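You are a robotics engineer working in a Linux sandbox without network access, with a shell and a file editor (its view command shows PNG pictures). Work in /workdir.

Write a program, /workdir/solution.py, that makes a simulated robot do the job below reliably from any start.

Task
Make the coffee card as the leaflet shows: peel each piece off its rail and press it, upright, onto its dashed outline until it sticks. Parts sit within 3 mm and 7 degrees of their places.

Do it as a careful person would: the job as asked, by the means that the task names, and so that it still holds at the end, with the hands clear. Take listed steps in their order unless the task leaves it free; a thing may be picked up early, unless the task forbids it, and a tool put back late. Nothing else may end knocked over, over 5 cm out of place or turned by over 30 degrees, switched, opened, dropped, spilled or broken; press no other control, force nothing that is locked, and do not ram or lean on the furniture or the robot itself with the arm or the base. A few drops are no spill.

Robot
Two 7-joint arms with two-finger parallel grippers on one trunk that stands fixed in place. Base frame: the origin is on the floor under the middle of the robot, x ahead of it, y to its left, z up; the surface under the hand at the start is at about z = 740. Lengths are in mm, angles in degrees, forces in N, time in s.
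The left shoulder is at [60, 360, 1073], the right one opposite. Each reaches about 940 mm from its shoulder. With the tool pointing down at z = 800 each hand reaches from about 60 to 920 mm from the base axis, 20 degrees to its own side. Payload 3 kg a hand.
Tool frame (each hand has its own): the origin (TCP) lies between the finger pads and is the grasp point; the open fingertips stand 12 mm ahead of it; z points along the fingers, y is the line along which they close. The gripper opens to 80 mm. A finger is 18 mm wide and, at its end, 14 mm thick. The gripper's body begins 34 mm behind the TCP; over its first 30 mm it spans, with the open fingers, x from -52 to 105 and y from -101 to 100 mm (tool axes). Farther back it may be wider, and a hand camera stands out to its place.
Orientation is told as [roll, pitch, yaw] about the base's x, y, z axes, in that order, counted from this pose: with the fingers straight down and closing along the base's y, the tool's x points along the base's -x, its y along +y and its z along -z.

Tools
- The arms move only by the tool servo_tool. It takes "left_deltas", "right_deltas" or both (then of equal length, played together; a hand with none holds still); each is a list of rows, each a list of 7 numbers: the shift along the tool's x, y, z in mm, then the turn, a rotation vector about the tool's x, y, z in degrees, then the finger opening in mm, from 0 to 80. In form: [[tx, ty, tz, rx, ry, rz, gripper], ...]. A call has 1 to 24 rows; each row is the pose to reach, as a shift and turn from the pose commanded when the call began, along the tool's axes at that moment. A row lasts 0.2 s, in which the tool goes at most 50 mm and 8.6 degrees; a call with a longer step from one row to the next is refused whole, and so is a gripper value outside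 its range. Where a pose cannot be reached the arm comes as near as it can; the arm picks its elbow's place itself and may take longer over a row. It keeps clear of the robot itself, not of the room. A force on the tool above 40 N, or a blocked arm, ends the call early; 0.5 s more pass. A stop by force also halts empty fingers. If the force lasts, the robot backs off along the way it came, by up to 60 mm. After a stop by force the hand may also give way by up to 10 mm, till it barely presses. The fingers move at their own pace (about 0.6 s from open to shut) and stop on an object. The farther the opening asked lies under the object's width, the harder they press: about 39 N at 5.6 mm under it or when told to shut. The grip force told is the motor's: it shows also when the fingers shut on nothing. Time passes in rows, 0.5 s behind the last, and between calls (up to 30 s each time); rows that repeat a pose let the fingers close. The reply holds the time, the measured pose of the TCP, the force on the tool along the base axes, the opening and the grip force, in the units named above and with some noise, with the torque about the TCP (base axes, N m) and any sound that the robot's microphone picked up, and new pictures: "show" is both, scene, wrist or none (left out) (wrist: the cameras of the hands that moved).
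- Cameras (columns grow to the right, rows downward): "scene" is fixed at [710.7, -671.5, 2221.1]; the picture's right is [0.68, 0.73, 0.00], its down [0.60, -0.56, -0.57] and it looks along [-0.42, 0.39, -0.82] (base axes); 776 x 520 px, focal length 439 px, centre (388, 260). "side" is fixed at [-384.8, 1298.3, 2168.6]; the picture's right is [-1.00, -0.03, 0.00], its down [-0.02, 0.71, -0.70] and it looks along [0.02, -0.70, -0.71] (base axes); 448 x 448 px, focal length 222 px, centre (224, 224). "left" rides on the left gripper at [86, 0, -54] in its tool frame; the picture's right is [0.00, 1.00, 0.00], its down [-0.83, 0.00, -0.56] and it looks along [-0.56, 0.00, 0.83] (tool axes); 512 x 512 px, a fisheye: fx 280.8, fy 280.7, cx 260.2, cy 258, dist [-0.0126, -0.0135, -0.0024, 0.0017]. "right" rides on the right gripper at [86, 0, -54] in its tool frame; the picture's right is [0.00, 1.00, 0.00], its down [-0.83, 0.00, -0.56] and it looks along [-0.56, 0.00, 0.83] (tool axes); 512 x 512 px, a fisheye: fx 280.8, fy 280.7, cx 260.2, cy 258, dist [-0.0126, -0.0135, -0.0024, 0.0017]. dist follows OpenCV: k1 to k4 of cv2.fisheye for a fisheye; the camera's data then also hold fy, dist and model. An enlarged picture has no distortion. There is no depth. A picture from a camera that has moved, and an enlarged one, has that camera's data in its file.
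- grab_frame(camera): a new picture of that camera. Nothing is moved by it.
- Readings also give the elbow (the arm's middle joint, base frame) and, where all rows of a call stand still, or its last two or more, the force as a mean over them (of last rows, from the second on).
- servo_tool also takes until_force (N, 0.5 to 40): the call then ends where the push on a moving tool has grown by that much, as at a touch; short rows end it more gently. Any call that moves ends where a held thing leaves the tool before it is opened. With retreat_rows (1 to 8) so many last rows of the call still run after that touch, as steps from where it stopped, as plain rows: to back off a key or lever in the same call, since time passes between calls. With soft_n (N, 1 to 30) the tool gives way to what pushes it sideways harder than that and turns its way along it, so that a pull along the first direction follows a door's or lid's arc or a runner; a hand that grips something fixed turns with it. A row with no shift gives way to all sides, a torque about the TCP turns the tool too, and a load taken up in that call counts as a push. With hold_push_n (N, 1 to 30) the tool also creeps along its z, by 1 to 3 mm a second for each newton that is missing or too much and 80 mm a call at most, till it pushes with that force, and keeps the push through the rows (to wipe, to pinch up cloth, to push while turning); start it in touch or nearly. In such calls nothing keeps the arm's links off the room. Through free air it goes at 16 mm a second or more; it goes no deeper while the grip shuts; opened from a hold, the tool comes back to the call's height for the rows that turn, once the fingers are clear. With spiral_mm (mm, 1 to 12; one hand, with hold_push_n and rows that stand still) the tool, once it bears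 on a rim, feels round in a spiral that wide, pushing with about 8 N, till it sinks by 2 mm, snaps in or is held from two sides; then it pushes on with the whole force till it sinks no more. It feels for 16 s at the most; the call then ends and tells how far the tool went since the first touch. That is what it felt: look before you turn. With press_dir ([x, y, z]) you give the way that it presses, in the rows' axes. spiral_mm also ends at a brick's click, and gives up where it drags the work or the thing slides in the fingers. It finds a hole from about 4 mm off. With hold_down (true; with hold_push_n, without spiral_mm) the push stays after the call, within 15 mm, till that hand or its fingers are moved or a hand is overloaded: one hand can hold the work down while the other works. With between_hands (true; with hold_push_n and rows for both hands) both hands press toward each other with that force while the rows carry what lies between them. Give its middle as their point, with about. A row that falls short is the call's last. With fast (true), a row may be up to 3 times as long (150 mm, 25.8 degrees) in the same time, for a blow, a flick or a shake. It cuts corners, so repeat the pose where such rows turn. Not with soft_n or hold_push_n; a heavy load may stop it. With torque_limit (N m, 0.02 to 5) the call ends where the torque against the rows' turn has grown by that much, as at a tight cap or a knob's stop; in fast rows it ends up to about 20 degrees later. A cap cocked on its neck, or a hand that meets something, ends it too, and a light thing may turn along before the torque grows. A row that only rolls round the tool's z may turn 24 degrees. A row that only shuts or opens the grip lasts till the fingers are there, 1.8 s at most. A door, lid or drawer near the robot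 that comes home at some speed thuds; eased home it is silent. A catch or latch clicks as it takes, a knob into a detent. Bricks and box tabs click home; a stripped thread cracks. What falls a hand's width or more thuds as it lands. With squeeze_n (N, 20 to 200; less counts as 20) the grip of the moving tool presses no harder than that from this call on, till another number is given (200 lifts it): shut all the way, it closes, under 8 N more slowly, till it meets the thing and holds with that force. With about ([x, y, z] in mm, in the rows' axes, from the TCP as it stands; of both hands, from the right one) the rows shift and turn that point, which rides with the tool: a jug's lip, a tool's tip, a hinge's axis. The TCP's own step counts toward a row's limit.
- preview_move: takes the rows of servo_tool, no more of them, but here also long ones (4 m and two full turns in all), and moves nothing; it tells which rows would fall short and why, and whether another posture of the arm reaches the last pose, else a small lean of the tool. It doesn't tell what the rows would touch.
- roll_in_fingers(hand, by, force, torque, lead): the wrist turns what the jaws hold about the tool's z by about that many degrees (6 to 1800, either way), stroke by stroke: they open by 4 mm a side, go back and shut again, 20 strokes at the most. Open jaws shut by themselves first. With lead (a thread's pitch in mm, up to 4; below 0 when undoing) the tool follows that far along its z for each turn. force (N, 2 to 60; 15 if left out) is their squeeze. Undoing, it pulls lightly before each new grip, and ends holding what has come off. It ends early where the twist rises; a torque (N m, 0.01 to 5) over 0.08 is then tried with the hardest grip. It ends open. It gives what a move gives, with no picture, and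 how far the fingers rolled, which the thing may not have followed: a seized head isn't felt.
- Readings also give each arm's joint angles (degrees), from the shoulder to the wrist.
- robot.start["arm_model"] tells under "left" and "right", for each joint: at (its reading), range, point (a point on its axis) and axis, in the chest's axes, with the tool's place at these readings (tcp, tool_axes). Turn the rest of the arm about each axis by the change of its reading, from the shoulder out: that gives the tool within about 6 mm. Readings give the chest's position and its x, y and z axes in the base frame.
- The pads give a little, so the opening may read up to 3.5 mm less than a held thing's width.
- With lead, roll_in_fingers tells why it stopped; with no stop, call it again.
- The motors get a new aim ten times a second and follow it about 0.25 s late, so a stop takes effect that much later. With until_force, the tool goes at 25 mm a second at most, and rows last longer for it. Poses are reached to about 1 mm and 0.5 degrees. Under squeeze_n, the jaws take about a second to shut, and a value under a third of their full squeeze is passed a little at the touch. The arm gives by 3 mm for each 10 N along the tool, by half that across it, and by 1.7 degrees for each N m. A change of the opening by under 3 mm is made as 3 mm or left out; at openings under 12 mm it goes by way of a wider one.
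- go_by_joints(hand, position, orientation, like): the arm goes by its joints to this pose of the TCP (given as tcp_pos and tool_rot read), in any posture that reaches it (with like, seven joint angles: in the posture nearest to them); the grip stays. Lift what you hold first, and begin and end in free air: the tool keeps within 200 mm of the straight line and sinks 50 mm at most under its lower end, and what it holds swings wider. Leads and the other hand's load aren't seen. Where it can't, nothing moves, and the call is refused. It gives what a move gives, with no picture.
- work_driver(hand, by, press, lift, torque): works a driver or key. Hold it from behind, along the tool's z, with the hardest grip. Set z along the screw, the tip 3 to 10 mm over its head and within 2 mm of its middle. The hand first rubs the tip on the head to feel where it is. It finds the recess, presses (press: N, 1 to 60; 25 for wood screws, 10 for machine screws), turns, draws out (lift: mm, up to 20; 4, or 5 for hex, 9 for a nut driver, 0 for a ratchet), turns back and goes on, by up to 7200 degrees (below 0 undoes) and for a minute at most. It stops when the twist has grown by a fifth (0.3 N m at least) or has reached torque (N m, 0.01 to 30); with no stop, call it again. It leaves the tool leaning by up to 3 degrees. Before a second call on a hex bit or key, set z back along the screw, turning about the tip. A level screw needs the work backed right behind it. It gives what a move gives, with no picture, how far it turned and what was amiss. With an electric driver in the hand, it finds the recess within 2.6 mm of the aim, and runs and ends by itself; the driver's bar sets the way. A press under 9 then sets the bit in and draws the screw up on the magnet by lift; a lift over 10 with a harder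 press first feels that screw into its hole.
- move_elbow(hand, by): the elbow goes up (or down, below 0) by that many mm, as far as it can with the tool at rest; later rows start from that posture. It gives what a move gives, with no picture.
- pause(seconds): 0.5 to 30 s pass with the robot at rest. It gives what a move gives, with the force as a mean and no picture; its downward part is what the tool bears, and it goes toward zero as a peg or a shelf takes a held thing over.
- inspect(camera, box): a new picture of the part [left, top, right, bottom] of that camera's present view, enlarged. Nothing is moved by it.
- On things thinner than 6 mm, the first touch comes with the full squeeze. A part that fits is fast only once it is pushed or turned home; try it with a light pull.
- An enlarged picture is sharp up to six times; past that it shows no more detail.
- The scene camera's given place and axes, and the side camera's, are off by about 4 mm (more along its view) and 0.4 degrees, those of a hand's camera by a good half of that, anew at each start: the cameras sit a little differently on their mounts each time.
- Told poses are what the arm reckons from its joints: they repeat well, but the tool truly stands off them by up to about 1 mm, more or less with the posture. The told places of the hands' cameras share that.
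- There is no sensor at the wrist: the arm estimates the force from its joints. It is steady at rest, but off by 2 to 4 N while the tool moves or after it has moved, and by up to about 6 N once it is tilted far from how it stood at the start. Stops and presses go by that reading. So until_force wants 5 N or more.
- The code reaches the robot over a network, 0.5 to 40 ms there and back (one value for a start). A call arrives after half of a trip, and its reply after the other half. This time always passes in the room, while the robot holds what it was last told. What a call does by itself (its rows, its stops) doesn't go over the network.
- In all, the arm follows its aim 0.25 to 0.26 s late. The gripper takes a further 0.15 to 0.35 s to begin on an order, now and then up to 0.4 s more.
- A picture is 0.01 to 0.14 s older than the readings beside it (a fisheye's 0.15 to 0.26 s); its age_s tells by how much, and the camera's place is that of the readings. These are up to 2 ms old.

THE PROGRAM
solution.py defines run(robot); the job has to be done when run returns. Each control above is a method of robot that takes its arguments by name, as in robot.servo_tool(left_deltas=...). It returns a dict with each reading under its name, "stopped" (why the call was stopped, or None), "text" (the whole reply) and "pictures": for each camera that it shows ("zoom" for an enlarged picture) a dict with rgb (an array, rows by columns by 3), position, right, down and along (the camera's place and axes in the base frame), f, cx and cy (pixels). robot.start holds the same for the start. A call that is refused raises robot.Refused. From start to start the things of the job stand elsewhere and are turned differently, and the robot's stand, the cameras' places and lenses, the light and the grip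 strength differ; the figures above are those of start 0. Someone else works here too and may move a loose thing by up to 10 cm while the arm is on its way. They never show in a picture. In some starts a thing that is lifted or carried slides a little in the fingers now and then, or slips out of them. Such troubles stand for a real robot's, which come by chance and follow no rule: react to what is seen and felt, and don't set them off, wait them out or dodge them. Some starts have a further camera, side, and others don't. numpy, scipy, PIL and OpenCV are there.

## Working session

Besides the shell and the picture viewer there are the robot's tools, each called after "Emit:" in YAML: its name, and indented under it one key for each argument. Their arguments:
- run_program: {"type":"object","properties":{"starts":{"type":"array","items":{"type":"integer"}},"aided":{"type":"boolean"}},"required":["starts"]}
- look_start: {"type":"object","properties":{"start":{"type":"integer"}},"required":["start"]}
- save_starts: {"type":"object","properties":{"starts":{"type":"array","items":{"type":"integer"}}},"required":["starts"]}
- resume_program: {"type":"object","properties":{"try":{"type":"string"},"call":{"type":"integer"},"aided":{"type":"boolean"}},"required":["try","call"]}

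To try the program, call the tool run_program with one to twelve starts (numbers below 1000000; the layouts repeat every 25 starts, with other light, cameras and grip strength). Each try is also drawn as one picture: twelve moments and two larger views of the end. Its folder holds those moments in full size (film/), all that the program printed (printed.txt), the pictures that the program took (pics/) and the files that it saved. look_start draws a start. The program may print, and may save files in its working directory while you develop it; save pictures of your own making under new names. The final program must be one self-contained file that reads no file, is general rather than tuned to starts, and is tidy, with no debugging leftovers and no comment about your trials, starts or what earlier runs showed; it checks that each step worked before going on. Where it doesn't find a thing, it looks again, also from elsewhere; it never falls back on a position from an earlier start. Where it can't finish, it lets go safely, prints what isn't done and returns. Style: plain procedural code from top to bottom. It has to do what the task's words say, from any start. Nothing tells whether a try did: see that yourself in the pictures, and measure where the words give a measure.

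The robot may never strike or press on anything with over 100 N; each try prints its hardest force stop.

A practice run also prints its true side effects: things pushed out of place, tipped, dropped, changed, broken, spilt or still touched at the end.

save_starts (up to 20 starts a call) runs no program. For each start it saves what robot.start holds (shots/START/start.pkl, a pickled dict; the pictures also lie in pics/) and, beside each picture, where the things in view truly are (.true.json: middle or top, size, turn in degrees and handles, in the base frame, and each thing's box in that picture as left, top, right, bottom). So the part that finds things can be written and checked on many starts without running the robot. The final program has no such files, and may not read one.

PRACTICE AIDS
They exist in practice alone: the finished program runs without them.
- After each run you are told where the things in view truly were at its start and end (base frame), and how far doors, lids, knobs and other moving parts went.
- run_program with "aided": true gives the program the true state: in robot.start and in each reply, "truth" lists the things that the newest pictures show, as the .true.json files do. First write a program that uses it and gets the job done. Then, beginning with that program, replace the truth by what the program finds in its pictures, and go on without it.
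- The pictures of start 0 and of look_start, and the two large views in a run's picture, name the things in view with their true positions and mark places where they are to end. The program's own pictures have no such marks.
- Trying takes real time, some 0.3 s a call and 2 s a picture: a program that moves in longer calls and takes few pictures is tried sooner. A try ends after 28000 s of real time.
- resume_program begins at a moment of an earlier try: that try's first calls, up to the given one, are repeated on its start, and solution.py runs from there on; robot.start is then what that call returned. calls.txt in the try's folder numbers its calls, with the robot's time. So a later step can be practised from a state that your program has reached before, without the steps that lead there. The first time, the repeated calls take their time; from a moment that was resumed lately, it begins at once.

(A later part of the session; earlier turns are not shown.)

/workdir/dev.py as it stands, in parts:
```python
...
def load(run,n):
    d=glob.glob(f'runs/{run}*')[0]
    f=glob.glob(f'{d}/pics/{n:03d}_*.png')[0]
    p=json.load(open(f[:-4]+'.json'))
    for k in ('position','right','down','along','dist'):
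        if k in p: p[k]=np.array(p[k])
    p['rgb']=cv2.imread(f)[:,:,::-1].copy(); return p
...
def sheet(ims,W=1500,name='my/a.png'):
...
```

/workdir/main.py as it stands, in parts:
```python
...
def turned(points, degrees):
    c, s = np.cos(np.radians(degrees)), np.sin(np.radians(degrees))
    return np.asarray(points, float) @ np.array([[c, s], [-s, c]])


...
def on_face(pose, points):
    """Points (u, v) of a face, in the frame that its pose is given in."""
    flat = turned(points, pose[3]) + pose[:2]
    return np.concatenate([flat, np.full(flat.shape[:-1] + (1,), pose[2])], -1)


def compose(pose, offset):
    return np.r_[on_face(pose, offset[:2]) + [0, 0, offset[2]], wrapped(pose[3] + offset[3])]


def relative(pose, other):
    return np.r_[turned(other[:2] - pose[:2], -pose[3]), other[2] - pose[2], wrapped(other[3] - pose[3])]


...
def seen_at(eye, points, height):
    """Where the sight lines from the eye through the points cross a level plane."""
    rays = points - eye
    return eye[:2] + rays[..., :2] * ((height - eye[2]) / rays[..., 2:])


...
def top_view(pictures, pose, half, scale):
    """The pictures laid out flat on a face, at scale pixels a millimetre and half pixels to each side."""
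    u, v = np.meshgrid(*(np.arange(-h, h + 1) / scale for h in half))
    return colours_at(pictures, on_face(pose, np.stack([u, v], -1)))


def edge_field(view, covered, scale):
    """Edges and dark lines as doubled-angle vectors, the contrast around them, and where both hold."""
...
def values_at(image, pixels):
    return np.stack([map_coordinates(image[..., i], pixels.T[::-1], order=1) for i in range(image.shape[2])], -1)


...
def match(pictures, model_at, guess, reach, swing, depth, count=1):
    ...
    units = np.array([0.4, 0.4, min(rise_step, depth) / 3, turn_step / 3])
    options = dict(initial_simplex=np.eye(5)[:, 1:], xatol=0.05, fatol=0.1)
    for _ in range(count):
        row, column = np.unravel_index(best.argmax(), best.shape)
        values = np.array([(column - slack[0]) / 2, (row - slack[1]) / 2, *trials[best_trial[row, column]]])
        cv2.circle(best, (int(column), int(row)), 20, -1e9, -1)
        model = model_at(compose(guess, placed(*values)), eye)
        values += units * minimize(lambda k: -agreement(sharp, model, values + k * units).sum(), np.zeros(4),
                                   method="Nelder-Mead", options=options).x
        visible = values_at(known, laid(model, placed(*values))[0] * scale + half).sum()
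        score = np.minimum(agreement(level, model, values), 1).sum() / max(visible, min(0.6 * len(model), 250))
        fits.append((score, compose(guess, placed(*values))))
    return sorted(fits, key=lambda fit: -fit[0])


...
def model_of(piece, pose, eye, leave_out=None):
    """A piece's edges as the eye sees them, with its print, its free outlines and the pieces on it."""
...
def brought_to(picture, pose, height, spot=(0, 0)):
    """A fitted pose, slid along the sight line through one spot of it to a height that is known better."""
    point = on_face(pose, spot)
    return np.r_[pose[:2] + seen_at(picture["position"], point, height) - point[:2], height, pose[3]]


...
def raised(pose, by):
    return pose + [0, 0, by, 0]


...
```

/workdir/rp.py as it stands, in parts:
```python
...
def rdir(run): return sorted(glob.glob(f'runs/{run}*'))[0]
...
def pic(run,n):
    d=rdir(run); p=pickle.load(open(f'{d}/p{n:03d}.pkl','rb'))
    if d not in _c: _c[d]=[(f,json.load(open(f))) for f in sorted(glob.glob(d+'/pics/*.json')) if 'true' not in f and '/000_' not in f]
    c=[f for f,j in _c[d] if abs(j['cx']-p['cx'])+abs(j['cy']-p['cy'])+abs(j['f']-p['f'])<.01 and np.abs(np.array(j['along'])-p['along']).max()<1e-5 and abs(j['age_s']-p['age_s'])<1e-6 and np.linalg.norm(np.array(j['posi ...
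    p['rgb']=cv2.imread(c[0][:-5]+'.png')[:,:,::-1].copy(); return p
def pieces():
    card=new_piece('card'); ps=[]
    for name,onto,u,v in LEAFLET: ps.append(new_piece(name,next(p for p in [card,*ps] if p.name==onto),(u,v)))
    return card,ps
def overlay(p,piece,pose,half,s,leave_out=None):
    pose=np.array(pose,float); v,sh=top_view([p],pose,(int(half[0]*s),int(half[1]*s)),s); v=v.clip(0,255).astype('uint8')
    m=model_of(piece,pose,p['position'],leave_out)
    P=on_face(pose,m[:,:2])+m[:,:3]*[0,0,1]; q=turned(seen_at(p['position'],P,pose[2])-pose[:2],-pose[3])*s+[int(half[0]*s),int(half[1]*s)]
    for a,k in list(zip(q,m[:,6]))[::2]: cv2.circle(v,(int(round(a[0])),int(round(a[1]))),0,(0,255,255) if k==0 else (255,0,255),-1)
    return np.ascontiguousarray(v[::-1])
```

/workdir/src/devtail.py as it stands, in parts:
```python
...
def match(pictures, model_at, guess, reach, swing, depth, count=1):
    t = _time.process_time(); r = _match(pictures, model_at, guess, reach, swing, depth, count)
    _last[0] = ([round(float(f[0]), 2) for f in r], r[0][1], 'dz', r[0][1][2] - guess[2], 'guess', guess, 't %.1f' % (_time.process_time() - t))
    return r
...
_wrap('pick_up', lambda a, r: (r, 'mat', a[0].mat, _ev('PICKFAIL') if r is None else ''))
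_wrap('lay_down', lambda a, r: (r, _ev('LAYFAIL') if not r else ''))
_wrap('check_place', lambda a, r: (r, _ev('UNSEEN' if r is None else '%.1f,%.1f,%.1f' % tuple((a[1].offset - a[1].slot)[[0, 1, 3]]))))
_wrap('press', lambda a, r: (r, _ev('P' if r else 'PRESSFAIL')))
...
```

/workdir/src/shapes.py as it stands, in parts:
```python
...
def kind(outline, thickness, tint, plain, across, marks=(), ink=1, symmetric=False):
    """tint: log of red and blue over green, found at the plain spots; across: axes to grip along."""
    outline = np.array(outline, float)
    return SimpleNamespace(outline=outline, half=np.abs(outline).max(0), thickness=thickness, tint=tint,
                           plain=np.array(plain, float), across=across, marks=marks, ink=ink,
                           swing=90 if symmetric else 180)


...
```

View /workdir/my/a.png

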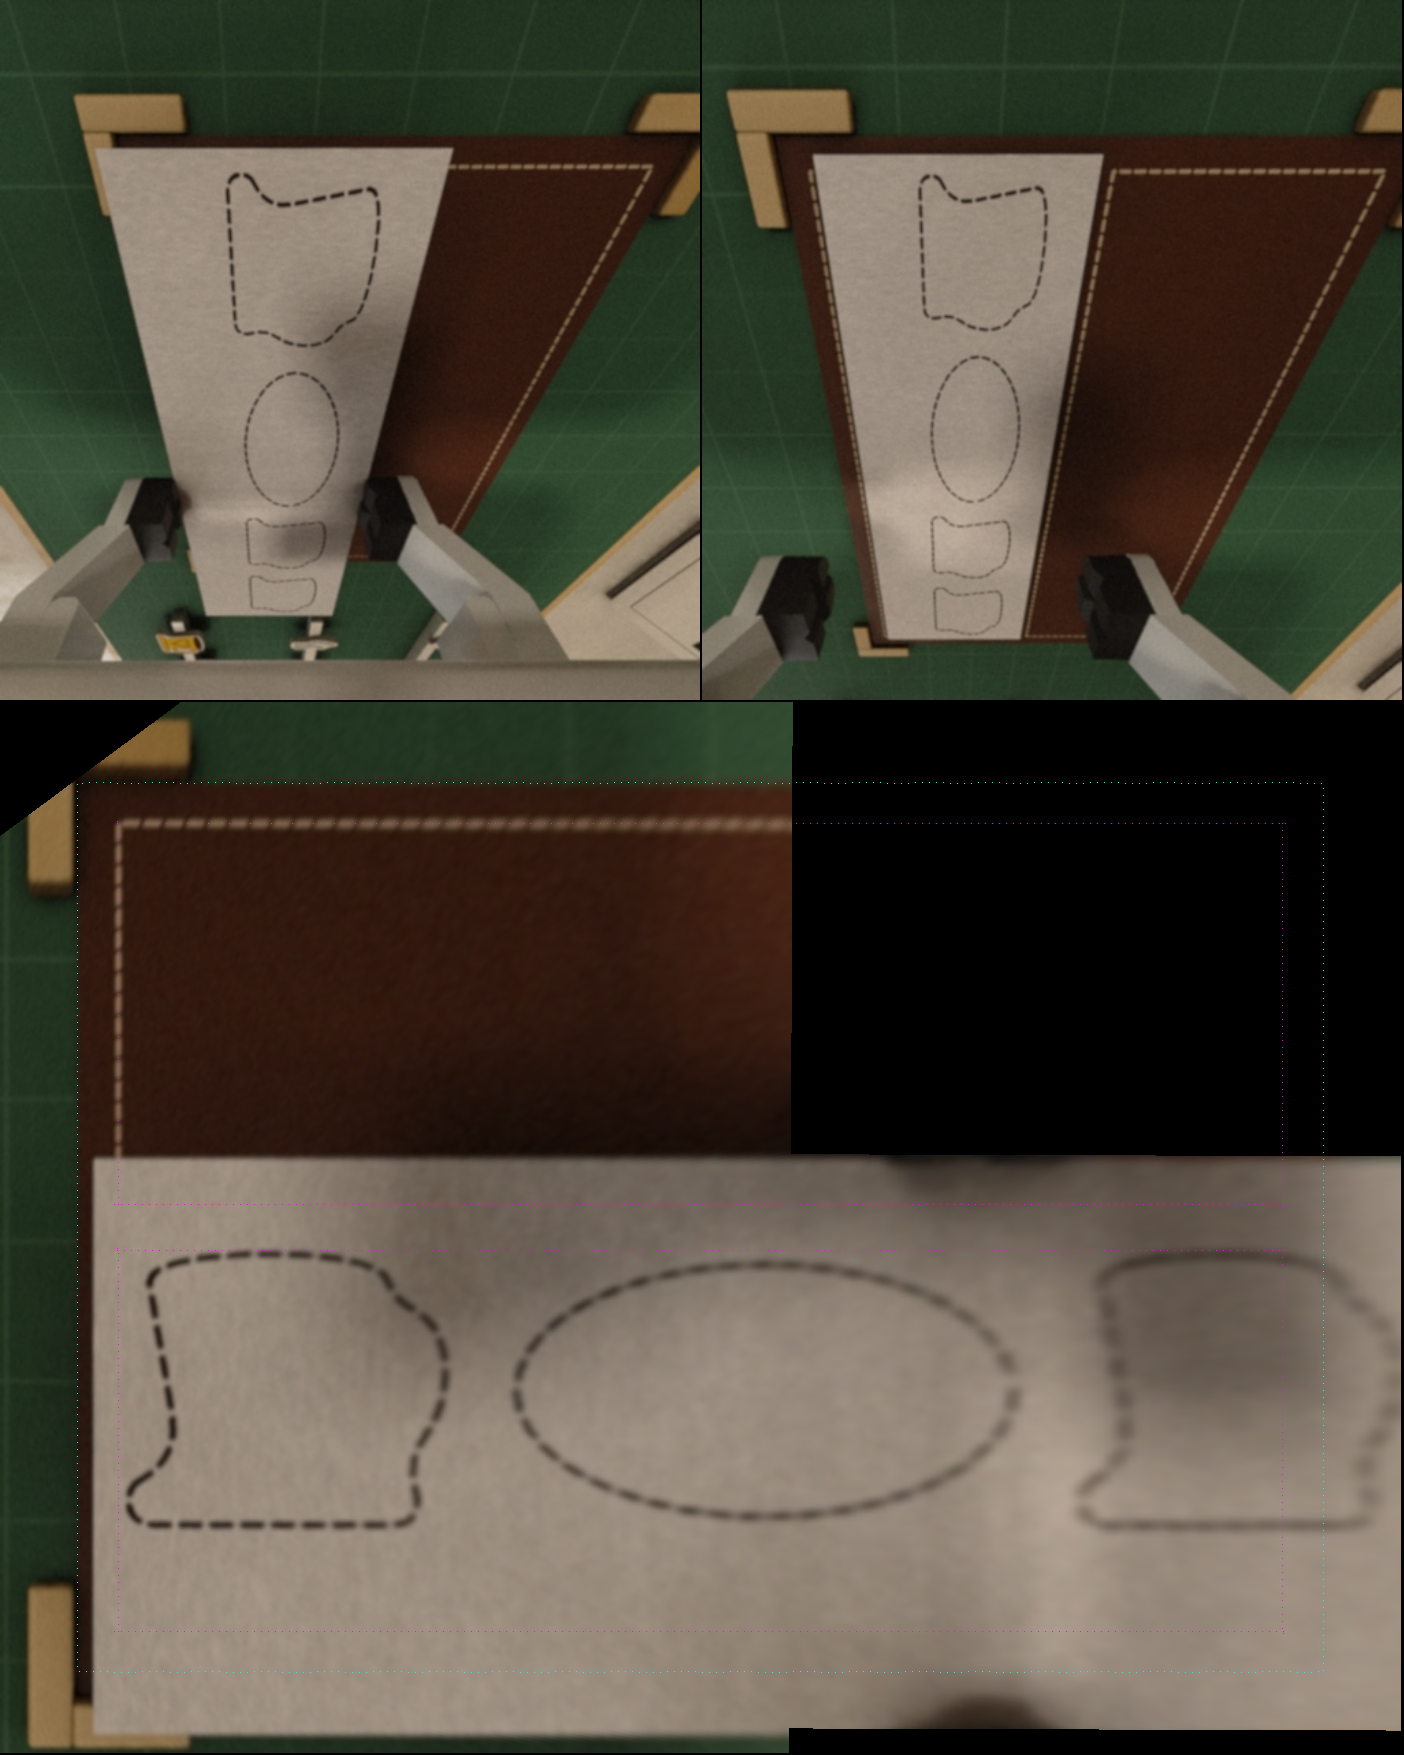

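```bash
cd /workdir && cat > replay.py <<'E'
from rp import *
import re,copy,ast
def events(run):
    """yields dict(stage,name,pic,pose,guess,piece,leave_out,tips,hand) for each low find"""
    card,ps=pieces(); cur=-1; stage=None; out=[]; tips=None; hand=None; gap=None; pressed=False
    for line in open(rdir(run)+'/log.txt'):
        m=re.match(r'\s*[\d.]+\s+([lr]) \d+ (\[.*?\]) .*gap ([\d.]+)',line)
        if m: hand=m[1]; tips=np.array(ast.literal_eval(m[2])); gap=float(m[3]); continue
        m=re.match(r'\s*[\d.]+\s+(\w+) \.\.\.',line)
        if m:
            if m[1]=='choose': pressed=False
            stage=m[1]; continue
        m=re.match(r'(.*) ([lr])/(-?\d+)/(\d+)',line)
        if m:
            cur=next(i for i,p in enumerate(ps) if not p.stuck); lean=int(m[4]); continue
        if 'press => True' in line: pressed=True
        m=re.match(r'.*check_place => \[.*\] (.*),(.*),(.*)',line)
        if m and pressed:
            ps[cur].stuck=True; ps[cur].offset=ps[cur].slot+[float(m[1]),float(m[2]),0,float(m[3])]
        m=re.match(r'.*find (.*) pic (\d+) n (\d+) (\[.*?\]) (\[.*?\]) dz (\S+) guess (\[.*?\])',line)
        if m and stage in('pick_up','lay_down','check_place') and tips[2]<850:
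            c,p2=copy.deepcopy((card,ps)); pc=p2[cur]; own=m[1]==pc.name
            out.append(dict(run=run,stage=stage,name=m[1],pic=int(m[2]),ok=int(m[3]),score=ast.literal_eval(m[4])[0],pose=np.array(ast.literal_eval(m[5])),guess=np.array(ast.literal_eval(m[7])),
                piece=pc if own else pc.parent,child=pc,own=own,leave_out=pc if (stage=='check_place' and not own) else None,tips=tips,hand=hand,gap=gap,pressed=pressed,lean=lean))
    return out
def fit6(e,p,free=(0,1,2,3,4,5),start=None,scale=4):
    pose=np.array(e['pose'] if start is None else start); eye=p['position']
    m=model_of(e['piece'],pose,eye,e['leave_out'])
    half=((np.abs(m[:,:2]).max(0)+10)*scale).astype(int)
    field,con,known=edge_field(*top_view([p],pose,half,scale),scale); level=field/con; sharp=field/np.sqrt(con)
    ang=2*np.arctan2(m[:,4],m[:,3]); d=np.c_[np.cos(ang),np.sin(ang)]; W=np.c_[d*m[:,5:6],d*m[:,6:]]
    size=np.abs(m[:,:2]).max()
    def spots(v):
        P=on_face(compose(pose,np.array([v[0],v[1],0,v[3]*57.3/size])),m[:,:2])+m[:,:3]*[0,0,1]
        P[:,2]+=(m[:,0]*v[4]+m[:,1]*v[5])/size
        c=on_face(pose,np.zeros(2)); P+=(eye-c)/(eye-c)[2]*v[2]*(eye[2]-pose[2])/size
        return turned(seen_at(eye,P,pose[2])-pose[:2],-pose[3])*scale+half
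    def full(k):
        v=np.zeros(6); v[list(free)]=k; return v
    f=lambda k:-(values_at(sharp,spots(full(k)))*W).sum()
    k=np.zeros(len(free))
    for _ in range(2): k=minimize(f,k,method='Nelder-Mead',options=dict(initial_simplex=k+np.vstack([np.zeros(len(k)),.3*np.eye(len(k))]),xatol=.005,fatol=.01)).x
    v=full(k); c=on_face(pose,np.zeros(2))
    out=compose(pose,np.array([v[0],v[1],0,v[3]*57.3/size])); out[:3]+=(eye-c)/(eye-c)[2]*v[2]*(eye[2]-pose[2])/size
    s=spots(v); sc=np.minimum((values_at(level,s)*W).sum(1),1).sum()/values_at(known,s).sum()
    return out,np.degrees(v[4:]/size),sc
E
cat > t18.py <<'E'
from replay import *
for run in ('018','019_start0','019_start3','019_start4','019_start7'):
    print(run,[l.split('=>')[1].strip() for l in open(rdir(run)+'/log.txt') if 'calibrate =>' in l])
    for e in events(run):
        if ('panel' in e['name'] or e['name']=='card') and e['ok'] and not e['pressed'] and (e['own'] or (e['stage']=='check_place' and e['child'].name in('white panel','teal cup','oval'))):
            p=pic(run,e['pic']); o,t,s=fit6(e,p)
            print('  ',e['hand'],e['stage'][:5],e['name'][:5],e['pic'],'score %.2f->%.2f'%(e['score'],s),'rel tips',relative(e['tips'],o),'z %.2f (4dof %.2f)'%(o[2],e['pose'][2]),'guess %.1f'%e['guess'][2],'tilt',t)
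E
python3 t18.py
```

```text
018 ['True [0.8] [3.34, 0.95, 0.26]', 'True [0.75] [0.45, 1.02, -0.08]']
   l pick_ white 8 score 0.88->0.89 rel tips [  0.84   0.8  -21.47   0.11] z 762.43 (4dof 762.38) guess 759.0 tilt [-0.1  -0.11]
   l lay_d white 9 score 0.85->0.86 rel tips [-0.8  -0.3   3.81 -0.05] z 779.51 (4dof 779.48) guess 778.4 tilt [-0.06 -0.03]
   l check card 10 score 0.79->0.81 rel tips [  0.59  28.95 -31.25  -0.1 ] z 752.45 (4dof 752.83) guess 752.2 tilt [-0.08  0.32]
   l check white 10 score 0.88->0.89 rel tips [ -0.77  -0.41 -28.52  -0.  ] z 755.18 (4dof 755.16) guess 754.2 tilt [-0.06 -0.22]
   l pick_ tan p 12 score 0.82->0.83 rel tips [  2.03   0.54 -22.29   0.08] z 762.31 (4dof 762.11) guess 759.2 tilt [-0.26  0.21]
   l lay_d tan p 13 score 0.77->0.77 rel tips [-2.07 -0.27  3.81  0.07] z 780.11 (4dof 780.06) guess 779.1 tilt [-0.08  0.29]
   l check tan p 14 score 0.83->0.83 rel tips [ -2.35  -0.11 -28.57   0.15] z 755.03 (4dof 754.91) guess 754.1 tilt [-0.24  0.31]
   r check white 22 score 0.69->0.69 rel tips [ 27.21   4.83 -28.56 179.85] z 754.84 (4dof 754.71) guess 753.9 tilt [ 0.15 -0.17]
   l check white 34 score 0.64->0.65 rel tips [ 18.29  -4.58 -29.75  -0.11] z 754.25 (4dof 754.19) guess 754.2 tilt [-0.03 -0.27]
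019_start0 ['True [0.8] [3.34, 0.95, 0.26]', 'True [0.75] [0.46, 1.03, -0.08]']
   l pick_ white 8 score 0.88->0.89 rel tips [  1.03   0.76 -20.69   0.37] z 762.61 (4dof 762.51) guess 759.0 tilt [-0.17 -0.22]
   l lay_d white 9 score 0.85->0.86 rel tips [-0.7  -0.65  3.66  0.15] z 779.86 (4dof 779.89) guess 779.2 tilt [-0.05  0.13]
   l check card 10 score 0.79->0.79 rel tips [  1.43  28.06 -31.17   0.09] z 752.63 (4dof 752.64) guess 752.1 tilt [-0.    0.12]
   l check white 10 score 0.88->0.88 rel tips [ -0.49   0.14 -29.04   0.18] z 754.76 (4dof 754.77) guess 754.1 tilt [-0.02  0.35]
   l pick_ white 11 score 0.87->0.88 rel tips [ -0.54   0.14 -28.9    0.17] z 754.80 (4dof 754.81) guess 759.1 tilt [-0.03  0.19]
   l lay_d white 12 score 0.85->0.86 rel tips [-1.73 -0.37  3.05  0.16] z 780.85 (4dof 780.87) guess 779.5 tilt [-0.03  0.16]
019_start3 ['True [0.79] [0.53, 0.41, 1.03]', 'True [0.78] [-0.53, -2.42, 0.37]']
   l pick_ white 8 score 0.90->0.90 rel tips [  0.17   2.02 -21.71   0.28] z 762.19 (4dof 762.17) guess 759.0 tilt [-0.04 -0.02]
   l lay_d white 9 score 0.86->0.88 rel tips [-0.13  1.07  4.44 -0.01] z 780.84 (4dof 780.85) guess 779.2 tilt [0.09 0.15]
   l check card 10 score 0.86->0.86 rel tips [  1.08  30.55 -30.44   0.  ] z 753.16 (4dof 753.18) guess 752.1 tilt [-0.    0.12]
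   l check white 10 score 0.89->0.89 rel tips [ -0.56   1.56 -28.35  -0.02] z 755.25 (4dof 755.18) guess 754.1 tilt [-0.07 -0.07]
   l pick_ white 11 score 0.89->0.89 rel tips [ -1.24   0.19 -28.4   -0.01] z 755.50 (4dof 755.44) guess 759.1 tilt [-0.03 -0.27]
   l lay_d white 12 score 0.87->0.88 rel tips [-1.47  0.67  3.43 -0.03] z 779.53 (4dof 779.55) guess 778.3 tilt [-0.02  0.16]
   l check card 13 score 0.85->0.85 rel tips [ -0.1   29.89 -29.94  -0.01] z 753.56 (4dof 753.59) guess 752.1 tilt [-0.    0.13]
   l check white 13 score 0.88->0.89 rel tips [ -1.95   1.15 -27.93  -0.02] z 755.57 (4dof 755.52) guess 754.1 tilt [-0.09 -0.13]
   l pick_ white 14 score 0.88->0.89 rel tips [ -1.37  -0.79 -28.03  -0.01] z 755.27 (4dof 755.18) guess 759.1 tilt [-0.05 -0.35]
   l lay_d white 15 score 0.88->0.88 rel tips [-1.54  1.19  3.32  0.09] z 780.52 (4dof 780.52) guess 779.2 tilt [-0.    0.26]
   l check card 16 score 0.88->0.88 rel tips [  0.33  30.78 -30.46  -0.09] z 753.04 (4dof 753.07) guess 752.1 tilt [-0.    0.13]
   l check white 16 score 0.89->0.89 rel tips [ -2.02   1.72 -28.25   0.02] z 755.25 (4dof 755.20) guess 754.1 tilt [-0.03 -0.07]
   l pick_ white 17 score 0.89->0.90 rel tips [ -1.42   0.01 -29.3    0.01] z 755.10 (4dof 755.01) guess 759.1 tilt [-0.07 -0.16]
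   l lay_d white 18 score 0.88->0.87 rel tips [-0.98  1.15  3.18  0.06] z 780.58 (4dof 780.72) guess 779.2 tilt [0.03 0.76]
   l check card 19 score 0.86->0.87 rel tips [  1.21  30.75 -31.    -0.  ] z 752.90 (4dof 753.17) guess 752.1 tilt [0.   0.29]
   l check white 19 score 0.89->0.90 rel tips [ -1.47   1.59 -28.73   0.01] z 755.17 (4dof 755.13) guess 754.1 tilt [-0.07 -0.05]
   l pick_ white 20 score 0.90->0.90 rel tips [ -1.17  -0.09 -28.3    0.01] z 755.30 (4dof 755.28) guess 759.1 tilt [-0.06  0.1 ]
   l lay_d white 21 score 0.87->0.88 rel tips [-1.55  1.13  3.15  0.08] z 780.05 (4dof 780.00) guess 778.9 tilt [0.   0.34]
   l check card 22 score 0.87->0.89 rel tips [  0.16  30.59 -31.13   0.31] z 752.87 (4dof 753.20) guess 752.1 tilt [-0.07  0.34]
   l check white 22 score 0.89->0.90 rel tips [ -1.07   1.   -28.46  -0.23] z 755.54 (4dof 755.54) guess 754.1 tilt [0. 0.]
   l pick_ tan p 24 score 0.85->0.85 rel tips [  1.69   2.26 -21.61  -0.03] z 762.49 (4dof 762.33) guess 759.1 tilt [-0.22  0.21]
   l lay_d tan p 25 score 0.77->0.77 rel tips [-1.28  1.04  3.78 -0.11] z 780.08 (4dof 780.08) guess 779.2 tilt [-0.01  0.22]
   l check tan p 26 score 0.85->0.85 rel tips [ -1.07   1.   -28.84  -0.04] z 755.26 (4dof 755.17) guess 754.1 tilt [-0.12  0.39]
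   r check white 42 score 0.70->0.71 rel tips [ 26.47   5.66 -28.71 179.66] z 754.99 (4dof 754.93) guess 754.1 tilt [ 0.07 -0.27]
   l check white 54 score 0.64->0.63 rel tips [ 15.61  -2.66 -28.09   0.14] z 755.11 (4dof 755.11) guess 754.2 tilt [ 0.01 -0.27]
019_start4 ['True [0.76] [2.58, 0.28, 1.44]', 'True [0.77] [2.78, -0.06, -6.43]']
   l pick_ white 8 score 0.87->0.88 rel tips [  1.88  -1.6  -21.77   0.17] z 762.23 (4dof 762.17) guess 759.0 tilt [-0.05  0.02]
   l lay_d white 9 score 0.87->0.88 rel tips [-1.4  -0.32  4.2   0.1 ] z 779.40 (4dof 779.37) guess 778.6 tilt [-0.02  0.06]
   l check card 10 score 0.78->0.79 rel tips [  1.19  28.48 -30.86   0.1 ] z 752.74 (4dof 753.03) guess 752.3 tilt [0.  0.3]
   l check white 10 score 0.85->0.86 rel tips [ -0.91   0.1  -28.66   0.12] z 754.94 (4dof 754.95) guess 754.3 tilt [-0.    0.37]
   l pick_ white 11 score 0.86->0.87 rel tips [ -1.07   0.01 -28.85   0.12] z 754.85 (4dof 754.85) guess 759.3 tilt [-0.    0.26]
   l lay_d white 12 score 0.87->0.88 rel tips [-1.83 -0.05  2.97  0.03] z 780.17 (4dof 780.17) guess 779.3 tilt [-0.02  0.18]
   l check card 13 score 0.78->0.79 rel tips [  1.08  28.94 -31.14   0.17] z 752.66 (4dof 752.94) guess 752.3 tilt [0.  0.3]
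   l check white 13 score 0.86->0.87 rel tips [ -1.48   0.4  -28.89   0.07] z 754.91 (4dof 754.92) guess 754.3 tilt [-0.    0.38]
   l pick_ white 14 score 0.86->0.87 rel tips [ -0.66  -0.22 -28.84   0.07] z 754.96 (4dof 754.97) guess 759.3 tilt [-0.    0.09]
   l lay_d white 15 score 0.87->0.88 rel tips [-1.27 -0.22  2.58 -0.11] z 779.98 (4dof 779.98) guess 779.2 tilt [-0.03  0.16]
   l check card 16 score 0.74->0.77 rel tips [ -0.03  29.7  -31.79   0.07] z 752.61 (4dof 752.94) guess 752.3 tilt [0.   0.32]
   l check white 16 score 0.87->0.88 rel tips [ -1.35   0.29 -29.65  -0.08] z 754.75 (4dof 754.73) guess 754.3 tilt [-0.04  0.1 ]
   l pick_ tan p 18 score 0.81->0.82 rel tips [  2.33  -1.1  -21.89   0.01] z 762.01 (4dof 761.84) guess 759.3 tilt [-0.17  0.11]
   l lay_d tan p 19 score 0.75->0.78 rel tips [-2.12 -0.21  4.09  0.05] z 780.49 (4dof 780.30) guess 779.2 tilt [-0.26 -0.06]
   l check tan p 20 score 0.81->0.82 rel tips [ -2.19  -0.64 -29.01   0.05] z 754.99 (4dof 754.85) guess 754.0 tilt [-0.14  0.14]
   r check white 28 score 0.68->0.68 rel tips [  27.9     5.32  -29.45 -179.36] z 754.55 (4dof 754.55) guess 754.1 tilt [ 0.04 -0.23]
   l check white 40 score 0.69->0.69 rel tips [ 15.98  -5.38 -29.19   0.02] z 754.81 (4dof 754.82) guess 754.0 tilt [ 0.06 -0.21]
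019_start7 ['True [0.79] [1.36, -1.27, -0.59]', 'True [0.76] [-0.78, -2.88, 3.35]']
   l pick_ white 8 score 0.88->0.88 rel tips [ -1.48  -1.22 -22.01   0.16] z 761.39 (4dof 761.39) guess 759.0 tilt [ 0.   -0.07]
   l lay_d white 9 score 0.87->0.88 rel tips [ 0.45 -0.11  4.05 -0.02] z 780.05 (4dof 780.04) guess 779.1 tilt [0.   0.11]
   l check card 10 score 0.79->0.81 rel tips [  1.96  28.88 -32.35  -0.1 ] z 752.15 (4dof 752.73) guess 752.1 tilt [-0.03  0.47]
   l check white 10 score 0.87->0.87 rel tips [  1.01   0.4  -29.85  -0.08] z 754.65 (4dof 754.65) guess 754.1 tilt [-0.01  0.32]
   l pick_ white 11 score 0.87->0.88 rel tips [ -0.21  -0.01 -29.72  -0.08] z 754.78 (4dof 754.77) guess 759.1 tilt [0.02 0.35]
   l lay_d white 12 score 0.87->0.88 rel tips [-1.65 -0.13  2.63 -0.12] z 780.33 (4dof 780.32) guess 779.6 tilt [0.   0.25]
   l check card 13 score 0.79->0.79 rel tips [  0.64  29.67 -30.8   -0.06] z 753.10 (4dof 753.36) guess 752.1 tilt [0.   0.28]
   l check white 13 score 0.88->0.89 rel tips [ -0.38  -0.06 -28.64  -0.08] z 755.26 (4dof 755.26) guess 754.1 tilt [0.   0.02]
   l pick_ tan p 15 score 0.83->0.83 rel tips [  0.31  -1.82 -22.23  -0.09] z 761.67 (4dof 761.57) guess 759.1 tilt [-0.13  0.13]
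   l lay_d tan p 16 score 0.80->0.80 rel tips [-1.33 -0.29  3.92 -0.  ] z 779.72 (4dof 779.66) guess 778.8 tilt [-0.   0.2]
   l check tan p 17 score 0.83->0.83 rel tips [ -1.25  -0.26 -29.43  -0.1 ] z 754.67 (4dof 754.61) guess 754.0 tilt [-0.08  0.15]
   l check white 28 score 0.74->0.75 rel tips [-25.7   -5.98 -29.03  -0.22] z 755.17 (4dof 755.17) guess 754.1 tilt [ 0.   -0.02]
   l check white 31 score 0.75->0.75 rel tips [-26.58  -5.87 -29.31   0.03] z 754.99 (4dof 754.98) guess 754.1 tilt [-0.02 -0.02]
   l check white 43 score 0.69->0.69 rel tips [ 21.12  -6.01 -29.52  -0.26] z 754.68 (4dof 754.70) guess 754.3 tilt [ 0.05 -0.22]
```

```bash
cd /workdir && python3 - <<'E'
s=open('replay.py').read()
s=s.replace("""        if m: hand=m[1]; tips=np.array(ast.literal_eval(m[2])); gap=float(m[3]); continue
""","""        if m:
            hand=m[1]; tips=np.array(ast.literal_eval(m[2]))
            if stage=='lay_down' and float(m[3])>gap+4: release=tips
            gap=float(m[3]); continue
""").replace("gap=None; pressed=False","gap=None; pressed=False; release=None").replace("lean=lean))","lean=lean,release=release))")
s+='''
def placements(run):
    ev=events(run); out=[]
    for i in range(len(ev)-3):
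        a,b,c,d=ev[i:i+4]
        if a['stage']=='lay_down' and a['own'] and b['stage']=='lay_down' and c['stage']=='check_place' and d['stage']=='check_place' and d['own'] and b['ok'] and c['ok']: out.append((a,b,c,d))
    return out
'''
open('replay.py','w').write(s)
E
cat > t19.py <<'E'
from replay import *
import sys
from multiprocessing import Pool
SH=0.9
def one(arg):
    run,(a,b,c,d)=arg
    p=pic(run,a['pic']); q=pic(run,c['pic'])
    for x in (p,q): x['position']=x['position']-[0,0,SH]
    ch=a['piece']
    def fit(x,e,depth):
        g=e['pose']-[0,0,SH,0]; g=brought_to(x,g,e['guess'][2],(0,0) if e['own'] else ch.slot[:2])
        s,o=match([x],lambda pose,eye:model_of(e['piece'],pose,eye,e['leave_out']),g,3,1,depth)[0]
        return s,o
    R={}
    for k,e,x in (('a',a,p),('b',b,p),('c',c,q),('d',d,q)):
        if k=='b': p['blind'].append((raised(R['a']['br'],-1.5),-ch.kind.half-3,ch.kind.half+3))
        s,free=fit(x,e,2.5)
        br=brought_to(x,free,e['guess'][2],(0,0) if e['own'] else ch.slot[:2])
        fx=fit6(e,x,(0,1,3),br,scale=4 if e['piece'].kind.half[0]>60 else 8)[0]
        R[k]=dict(free=free,br=br,fx=fx,s=s)
    return dict(run=run,name=ch.name,hand=a['hand'],lean=a['lean'],tips=a['tips'],release=c['release'],slot=ch.slot,R=R,guess=[e['guess'] for e in (a,b,c,d)],eyes=[p['position'],q['position']],pics=(a['pic'],c['pic']))
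if __name__=='__main__':
    jobs=[(r,pl) for r in ('018','019_start0','019_start3','019_start4','019_start7') for pl in placements(r)]
    with Pool(2) as P: out=P.map(one,jobs)
    pickle.dump(out,open('my/pl.pkl','wb'))
E
time python3 t19.py
cat > t20.py <<'E'
from replay import *
out=pickle.load(open('my/pl.pkl','rb'))
f=lambda v:'%5.2f %5.2f'%tuple(v)
for o in sorted(out,key=lambda o:o['name']):
    R=o['R']; T=lambda d:turned(d[:2],-o['release'][3])*[-1,1]
    H=lambda k,j:T(R['d'][j]-compose(o['release'],relative(o['tips'],R['a'][k])))
    P=lambda k,j:T(compose(R['b'][k],o['slot'])-compose(R['c'][j],o['slot']))
    C=lambda k:T(R['d'][k]-compose(R['c'][k],o['slot']))
    print('%-11s %s %-2s %2d'%(o['name'],o['run'][-1],o['hand'],o['lean']),'dz',' '.join('%5.2f'%(R[k]['free'][2]-g[2]) for k,g in zip('abcd',o['guess'])),'| held free',f(H('free','free')),'br',f(H('br','br')),'| par br',f(P('br','br')),'fx',f(P('fx','fx')),'| chk br',f(C('br')),'fx',f(C('fx')),'s %.2f %.2f %.2f %.2f'%tuple(R[k]['s'] for k in 'abcd'))
E
python3 t20.py
```

```text
banner      8 l   0 dz -0.19 -0.21 -0.37 -0.06 | held free  0.02  0.13 br -0.18  0.14 | par br  0.12 -1.24 fx  0.19 -1.24 | chk br  0.79 -1.04 fx  0.92 -1.04 s 0.57 0.76 0.74 0.60
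banner      3 l   0 dz  0.31  0.58  0.40  0.08 | held free -0.56  0.70 br -0.21  0.70 | par br -0.85 -0.53 fx -0.70 -0.58 | chk br -1.22  0.20 fx -1.33  0.20 s 0.48 0.79 0.78 0.57
banner      4 l   0 dz  0.26  0.31 -0.21  0.01 | held free -0.38  0.69 br -0.05  0.69 | par br -0.86 -1.62 fx -0.67 -1.63 | chk br -0.64 -1.56 fx -0.59 -1.56 s 0.50 0.73 0.72 0.52
banner      7 l   0 dz -0.44 -0.22 -0.12 -0.02 | held free  0.06 -0.26 br -0.54 -0.27 | par br -0.50 -0.22 fx -0.58 -0.22 | chk br -0.24 -0.02 fx -0.20 -0.02 s 0.48 0.75 0.73 0.57
heart       3 r   0 dz  1.36 -1.01  0.02  1.78 | held free  0.21 -0.03 br  0.39 -0.03 | par br  0.79 -0.04 fx  0.73 -0.09 | chk br  0.41 -1.07 fx  0.43 -1.08 s 0.34 0.67 0.63 0.52
heart       3 r   0 dz  0.88  0.20  0.17  1.51 | held free -0.46  0.12 br -0.69  0.12 | par br -0.28 -0.59 fx -0.29 -0.59 | chk br -2.48 -1.61 fx -2.43 -1.65 s 0.22 0.68 0.61 0.48
heart       3 r   0 dz  1.14 -0.03 -0.04  1.31 | held free  0.01  0.03 br  0.29  0.04 | par br -0.09  0.90 fx -0.10  0.90 | chk br -1.47  0.96 fx -1.41  0.94 s 0.25 0.68 0.63 0.46
heart       3 r   0 dz  0.48  0.20  0.20  1.21 | held free  1.16 -0.29 br  0.67 -0.31 | par br -0.82  0.53 fx -0.82  0.53 | chk br -1.47 -0.10 fx -1.44 -0.11 s 0.25 0.66 0.61 0.47
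heart       4 r  10 dz  0.10 -1.04 -0.46  0.07 | held free -0.58  0.23 br -0.45  0.23 | par br  1.04 -0.26 fx  1.03 -0.32 | chk br -0.05 -0.11 fx -0.01 -0.10 s 0.37 0.67 0.63 0.49
heart       4 r   0 dz -3.50  0.06 -0.50 -0.04 | held free -4.07 -2.83 br -8.61 -2.72 | par br -1.55  0.76 fx -1.49  0.76 | chk br -2.16  1.66 fx -2.10  1.65 s 0.24 0.70 0.62 0.42
heart       4 l   0 dz  0.35 -0.03  0.15  1.12 | held free  0.57  0.53 br  0.01  0.54 | par br  0.05 -0.48 fx  0.06 -0.48 | chk br -0.52  0.35 fx -0.49  0.36 s 0.20 0.68 0.62 0.44
heart       4 r   0 dz  0.03  0.02  0.02  0.48 | held free  0.13 -0.19 br -0.31 -0.19 | par br  0.06  0.52 fx  0.06  0.52 | chk br  0.26 -0.07 fx  0.27 -0.08 s 0.18 0.66 0.63 0.45
heart       4 r   0 dz -0.67  0.10 -0.37 -0.16 | held free -8.14 -0.14 br -8.87 -0.15 | par br  0.44  1.05 fx  0.48  1.05 | chk br -0.40 -0.80 fx -0.37 -0.81 s 0.15 0.68 0.61 0.43
heart       4 r   0 dz -1.26 -0.08 -0.06  0.64 | held free -5.70 -0.01 br -7.97  0.00 | par br  0.30 -0.44 fx  0.30 -0.45 | chk br  0.54 -1.28 fx  0.56 -1.28 s 0.16 0.67 0.62 0.45
heart       7 l  15 dz  0.93 -0.41 -0.63  0.61 | held free -0.47 -0.09 br  0.89 -0.07 | par br -0.16 -0.05 fx -0.13 -0.07 | chk br  2.45  0.13 fx  2.50  0.09 s 0.30 0.64 0.60 0.48
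heart       7 l   0 dz  0.66 -0.76 -0.68  0.51 | held free  0.14  0.09 br  0.55  0.10 | par br -0.14 -0.34 fx -0.14 -0.35 | chk br -0.12  0.15 fx -0.13  0.13 s 0.23 0.65 0.62 0.48
heart       7 r  10 dz -0.15 -0.15 -0.62  0.70 | held free  1.44 -1.70 br  0.29 -1.74 | par br -0.05  1.09 fx -0.03  1.07 | chk br -1.17  0.91 fx -1.15  0.89 s 0.32 0.67 0.60 0.47
heart       7 r   5 dz -0.33 -1.04 -0.62  0.15 | held free  1.44  1.40 br  0.79  1.38 | par br  0.86 -0.14 fx  0.79 -0.13 | chk br  2.78  1.34 fx  2.83  1.31 s 0.27 0.67 0.65 0.39
heart       7 l   0 dz  0.64  0.01 -0.06  0.52 | held free  0.00 -0.19 br  0.38 -0.19 | par br -0.14  0.52 fx -0.14  0.52 | chk br -0.20  0.78 fx -0.19  0.78 s 0.31 0.69 0.66 0.41
oval        8 l   0 dz -0.61 -0.44 -0.92  0.48 | held free  2.24 -0.17 br  1.03 -0.15 | par br -0.17 -1.19 fx  0.04 -1.14 | chk br  1.13 -0.95 fx  1.59 -0.95 s 0.46 0.69 0.63 0.66
oval        3 l   0 dz -0.27  0.44  0.00 -0.39 | held free  0.46  1.41 br  0.45  1.40 | par br -0.88 -1.54 fx -0.66 -1.57 | chk br -0.57 -0.48 fx -0.57 -0.46 s 0.45 0.67 0.63 0.70
oval        4 l   0 dz  0.06  1.33 -0.04  0.36 | held free  0.93  0.27 br  0.70  0.27 | par br -1.66  0.65 fx -0.99  0.53 | chk br -0.75  0.15 fx -0.83  0.17 s 0.47 0.70 0.68 0.60
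oval        7 l   0 dz -0.42 -0.25 -0.49 -0.94 | held free  0.23  0.56 br  0.52  0.57 | par br -0.79 -0.61 fx -0.81 -0.61 | chk br  0.62  0.18 fx  0.68  0.22 s 0.43 0.71 0.68 0.65
red cup     8 l   0 dz -0.72 -0.47 -0.34 -1.56 | held free -0.15 -0.24 br  0.25 -0.25 | par br  0.29  0.66 fx  0.26  0.62 | chk br  1.39  0.76 fx  1.26  0.81 s 0.63 0.69 0.73 0.62
red cup     3 r   0 dz -0.48  0.68  0.64 -0.86 | held free  0.43 -0.03 br  0.57 -0.03 | par br -0.40  0.50 fx -0.41  0.55 | chk br  0.57  0.35 fx  0.40  0.31 s 0.63 0.86 0.81 0.60
red cup     4 l   0 dz -0.34 -0.45  0.20 -0.23 | held free -0.01  0.35 br -0.25  0.35 | par br  0.74 -0.02 fx  0.96 -0.05 | chk br  0.59 -0.68 fx  0.62 -0.68 s 0.68 0.73 0.75 0.68
red cup     7 l   0 dz -0.28 -0.12 -0.47 -1.08 | held free -0.03  0.73 br  0.56  0.74 | par br -0.50 -1.14 fx -0.72 -1.14 | chk br  1.15 -0.43 fx  0.88 -0.37 s 0.68 0.70 0.75 0.67
steam       8 l   0 dz -0.71  0.64  0.89 -0.59 | held free  0.01 -0.21 br -0.39 -0.20 | par br  0.27 -0.02 fx  0.51 -0.31 | chk br -0.02  0.01 fx  0.19 -0.25 s 0.64 0.56 0.54 0.79
steam       3 r  10 dz -0.23  1.80  0.79 -0.39 | held free  0.81  0.45 br  0.84  0.45 | par br -0.58 -1.15 fx -0.34 -1.17 | chk br  0.99 -0.06 fx  1.22 -0.06 s 0.59 0.55 0.49 0.77
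steam       3 r   0 dz -0.55 -0.11  1.16 -0.27 | held free  0.88 -0.00 br  0.41 -0.01 | par br  0.43 -0.09 fx  0.55  0.39 | chk br  1.06  0.10 fx  1.16  0.56 s 0.61 0.59 0.56 0.78
steam       3 r   0 dz  0.05  0.83  0.71 -0.43 | held free  0.18 -0.17 br  0.62 -0.16 | par br  0.18  0.51 fx  0.17  0.48 | chk br  0.15  0.75 fx  0.12  0.49 s 0.63 0.65 0.62 0.78
steam       4 l  10 dz -0.05  0.61  0.17 -0.43 | held free  0.74  0.34 br  1.16  0.34 | par br -1.01  0.34 fx -0.90  0.31 | chk br  1.02  0.16 fx  0.99  0.15 s 0.62 0.53 0.48 0.76
steam       4 r   5 dz -0.69 -0.70 -0.60 -1.06 | held free  1.27  0.56 br  1.22  0.56 | par br -0.36 -1.43 fx -0.43 -1.50 | chk br  0.39 -1.44 fx  0.32 -1.72 s 0.63 0.62 0.55 0.76
steam       4 r   0 dz -0.36 -0.02  0.15 -0.35 | held free  0.07  0.05 br -0.10  0.04 | par br -0.03 -0.08 fx -0.02 -0.11 | chk br -0.79  0.22 fx -0.82  0.18 s 0.66 0.65 0.60 0.76
steam       7 l   0 dz -0.51 -0.01  0.01 -1.04 | held free -0.64 -0.94 br -0.38 -0.92 | par br  0.38  0.69 fx  0.38  0.69 | chk br  0.36 -0.89 fx  0.30 -0.92 s 0.65 0.51 0.53 0.77
steam       7 l   0 dz -0.61 -0.44 -0.02 -1.04 | held free -0.08  0.12 br  0.04  0.12 | par br -0.05 -0.14 fx -0.16 -0.02 | chk br  1.28 -0.01 fx  1.22 -0.03 s 0.64 0.58 0.57 0.78
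steam       7 l  15 dz  0.06  0.35  0.20 -0.26 | held free  0.36 -0.99 br  0.88 -0.97 | par br  0.19  1.32 fx  0.23  1.36 | chk br  2.08  0.15 fx  2.05  0.06 s 0.61 0.66 0.62 0.75
steam       7 l   0 dz -0.37  0.16 -0.01 -0.80 | held free -0.20  0.02 br  0.03  0.03 | par br -0.12 -0.07 fx -0.11 -0.04 | chk br  0.84 -0.39 fx  0.80 -0.41 s 0.65 0.66 0.62 0.77
tan panel   8 l   0 dz  0.08 -0.10 -0.14 -0.08 | held free  0.38 -0.24 br  0.55 -0.24 | par br -0.44  0.50 fx -0.49  0.46 | chk br -0.27  0.56 fx -0.21  0.51 s 0.77 0.87 0.80 0.82
tan panel   3 l   0 dz -0.08  0.08 -0.03  0.16 | held free -0.11 -0.22 br -0.35 -0.22 | par br -0.18  0.67 fx -0.12  0.59 | chk br  0.13  0.64 fx  0.21  0.62 s 0.77 0.89 0.82 0.84
tan panel   4 l   0 dz  0.22  0.20  0.12 -0.00 | held free -0.06 -0.77 br  0.22 -0.77 | par br  0.29  2.00 fx  0.25  1.87 | chk br  0.12  0.95 fx  0.06  1.02 s 0.75 0.83 0.74 0.82
tan panel   7 l   0 dz  0.00 -0.28 -0.35 -0.29 | held free -0.31 -0.20 br -0.05 -0.19 | par br -0.89 -0.12 fx -0.95 -0.10 | chk br -0.51 -0.08 fx -0.41 -0.24 s 0.80 0.83 0.75 0.82
teal cup    8 r   0 dz -0.28 -0.19 -0.03 -0.62 | held free  0.40 -0.28 br  0.58 -0.28 | par br  0.15  0.21 fx  0.09  0.21 | chk br  1.29  0.85 fx  1.27  0.84 s 0.69 0.68 0.70 0.67
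teal cup    3 r   0 dz -0.10 -0.17 -0.00 -1.00 | held free -0.45  0.15 br  0.30  0.16 | par br  0.11  0.64 fx  0.07  0.64 | chk br  1.34  0.47 fx  1.30  0.42 s 0.65 0.68 0.70 0.64
teal cup    4 r   0 dz  0.01 -0.38 -0.43 -0.83 | held free  0.05 -0.30 br  0.84 -0.30 | par br -0.57  0.64 fx -0.51  0.67 | chk br  0.65  0.46 fx  0.77  0.44 s 0.70 0.67 0.67 0.68
teal cup    7 l   0 dz -0.07 -0.20  0.11 -0.41 | held free -0.02 -0.12 br  0.27 -0.12 | par br  0.72  0.11 fx  0.70  0.13 | chk br  2.05  0.70 fx  2.09  0.70 s 0.70 0.86 0.74 0.69
teal cup    7 l   0 dz -0.26 -0.03 -0.00 -0.63 | held free  0.29 -0.17 br  0.51 -0.17 | par br  0.19  0.01 fx  0.19  0.01 | chk br  1.72  0.33 fx  1.72  0.36 s 0.69 0.86 0.75 0.69
white panel 8 l   0 dz  0.19 -1.85 -0.27  0.02 | held free  0.24 -0.04 br  0.47 -0.04 | par br  1.15  1.68 fx  1.25  2.97 | chk br  1.03  1.15 fx  1.28  1.35 s 0.85 0.81 0.79 0.88
white panel 0 l   0 dz -0.19 -0.50 -0.40 -0.18 | held free -0.13  0.48 br -0.22  0.48 | par br  0.12 -0.45 fx  0.12 -0.60 | chk br  1.74  2.44 fx  2.11  2.74 s 0.86 0.81 0.79 0.88
white panel 3 l   0 dz  0.56 -1.80  0.12  0.20 | held free -0.05 -0.18 br  0.52 -0.18 | par br  1.27  1.96 fx  0.15  3.58 | chk br  1.72  1.53 fx  1.54  1.33 s 0.84 0.89 0.86 0.89
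white panel 3 l   0 dz  0.24 -0.63  0.63  0.51 | held free -0.17  0.41 br -0.30  0.41 | par br  1.00  0.65 fx -0.25 -0.50 | chk br  1.95  1.77 fx  1.65  1.32 s 0.88 0.89 0.85 0.88
white panel 3 l   0 dz  0.53 -2.16  0.18  0.18 | held free  0.01 -0.02 br  0.54 -0.02 | par br  1.98  2.07 fx  1.26  2.96 | chk br  2.32  1.49 fx  2.16  1.29 s 0.88 0.90 0.87 0.89
white panel 3 l   0 dz  0.62 -0.92 -0.04  0.08 | held free  0.25  0.15 br  0.98  0.14 | par br  1.00  0.60 fx  0.21 -0.30 | chk br  2.57  1.28 fx  2.55  1.33 s 0.88 0.89 0.87 0.89
white panel 3 l   0 dz  0.42 -1.89  0.27  0.58 | held free -0.44  0.35 br -0.40  0.35 | par br  2.15  1.55 fx  1.95  3.23 | chk br  1.16  0.99 fx  1.14  0.94 s 0.87 0.90 0.87 0.89
white panel 4 l   0 dz -0.09 -1.78 -0.27 -0.22 | held free -0.40  0.12 br -0.33  0.12 | par br  1.17  0.84 fx  1.46  1.50 | chk br  2.22  2.12 fx  2.41  2.25 s 0.87 0.82 0.79 0.85
white panel 4 l   0 dz -0.00 -2.10 -0.27 -0.25 | held free -0.48 -0.07 br -0.27 -0.07 | par br  1.90  1.94 fx  1.86  2.23 | chk br  2.46  1.96 fx  2.56  2.20 s 0.88 0.80 0.79 0.86
white panel 4 l   0 dz -0.16 -2.01 -0.27 -0.48 | held free  0.01 -0.09 br  0.21 -0.09 | par br  1.59  1.61 fx  1.59  1.87 | chk br  1.32  1.11 fx  1.34  1.31 s 0.88 0.80 0.75 0.87
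white panel 7 l   0 dz  0.03  0.66 -0.27 -0.34 | held free  0.28 -0.19 br  0.62 -0.18 | par br -1.18 -0.20 fx -0.43  0.55 | chk br  0.97  2.11 fx  1.03  2.31 s 0.87 0.80 0.80 0.86
white panel 7 l   0 dz -0.14 -2.05  0.20  0.28 | held free -1.06 -0.06 br -1.50 -0.07 | par br  3.42  1.35 fx  2.13  1.88 | chk br  0.99  0.66 fx  0.75  0.65 s 0.88 0.80 0.80 0.88
yellow cup  8 r   0 dz -0.04 -0.28 -0.05  0.04 | held free  0.66  0.19 br  0.56  0.19 | par br -0.20  0.14 fx -0.17  0.14 | chk br  0.84  0.72 fx  0.85  0.72 s 0.70 0.75 0.76 0.66
yellow cup  3 r   0 dz  0.89  0.38  0.77  0.39 | held free -0.47  0.09 br  0.39  0.10 | par br  0.30 -0.22 fx  0.50 -0.17 | chk br  0.74 -0.37 fx  0.98 -0.36 s 0.65 0.76 0.78 0.64
yellow cup  4 r   0 dz -0.17 -0.28 -0.19  0.00 | held free  0.35  0.31 br  0.10  0.31 | par br -0.28  0.27 fx -0.22  0.31 | chk br -0.40  0.53 fx -0.47  0.53 s 0.69 0.75 0.75 0.66
yellow cup  7 l   0 dz  0.23 -0.20 -0.14 -0.41 | held free -0.33  0.75 br  0.36  0.76 | par br  0.81 -1.18 fx  0.77 -1.18 | chk br  2.64  0.22 fx  2.68  0.22 s 0.72 0.86 0.82 0.67
yellow cup  7 l   0 dz -0.05 -0.47 -0.31 -0.56 | held free -0.06 -0.17 br  0.37 -0.16 | par br  0.20 -0.22 fx  0.14 -0.19 | chk br  1.46  0.27 fx  1.57  0.31 s 0.71 0.86 0.81 0.67
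real	0m39.433s
user	1m9.443s
sys	0m3.752s
```

```bash
cd /workdir && cat > t16.py <<'E'
from replay import *
ims=[]
for run in ('019_start3','019_start4','019_start7'):
    n=0
    for e in events(run):
        if e['name']=='heart' and not e['pressed'] and n<4:
            p=pic(run,e['pic']); n+=1
            ims.append(cv2.resize(p['rgb'],(370,370)))
    ev=[e for e in events(run) if e['name']=='heart' and not e['pressed']]
    for e in ev[:4]:
        p=pic(run,e['pic']); ims.append(overlay(p,e['piece'],e['pose'],(11.5,9),16))
sheet(ims)
E
python3 t16.py
```

```text
(no output)
```

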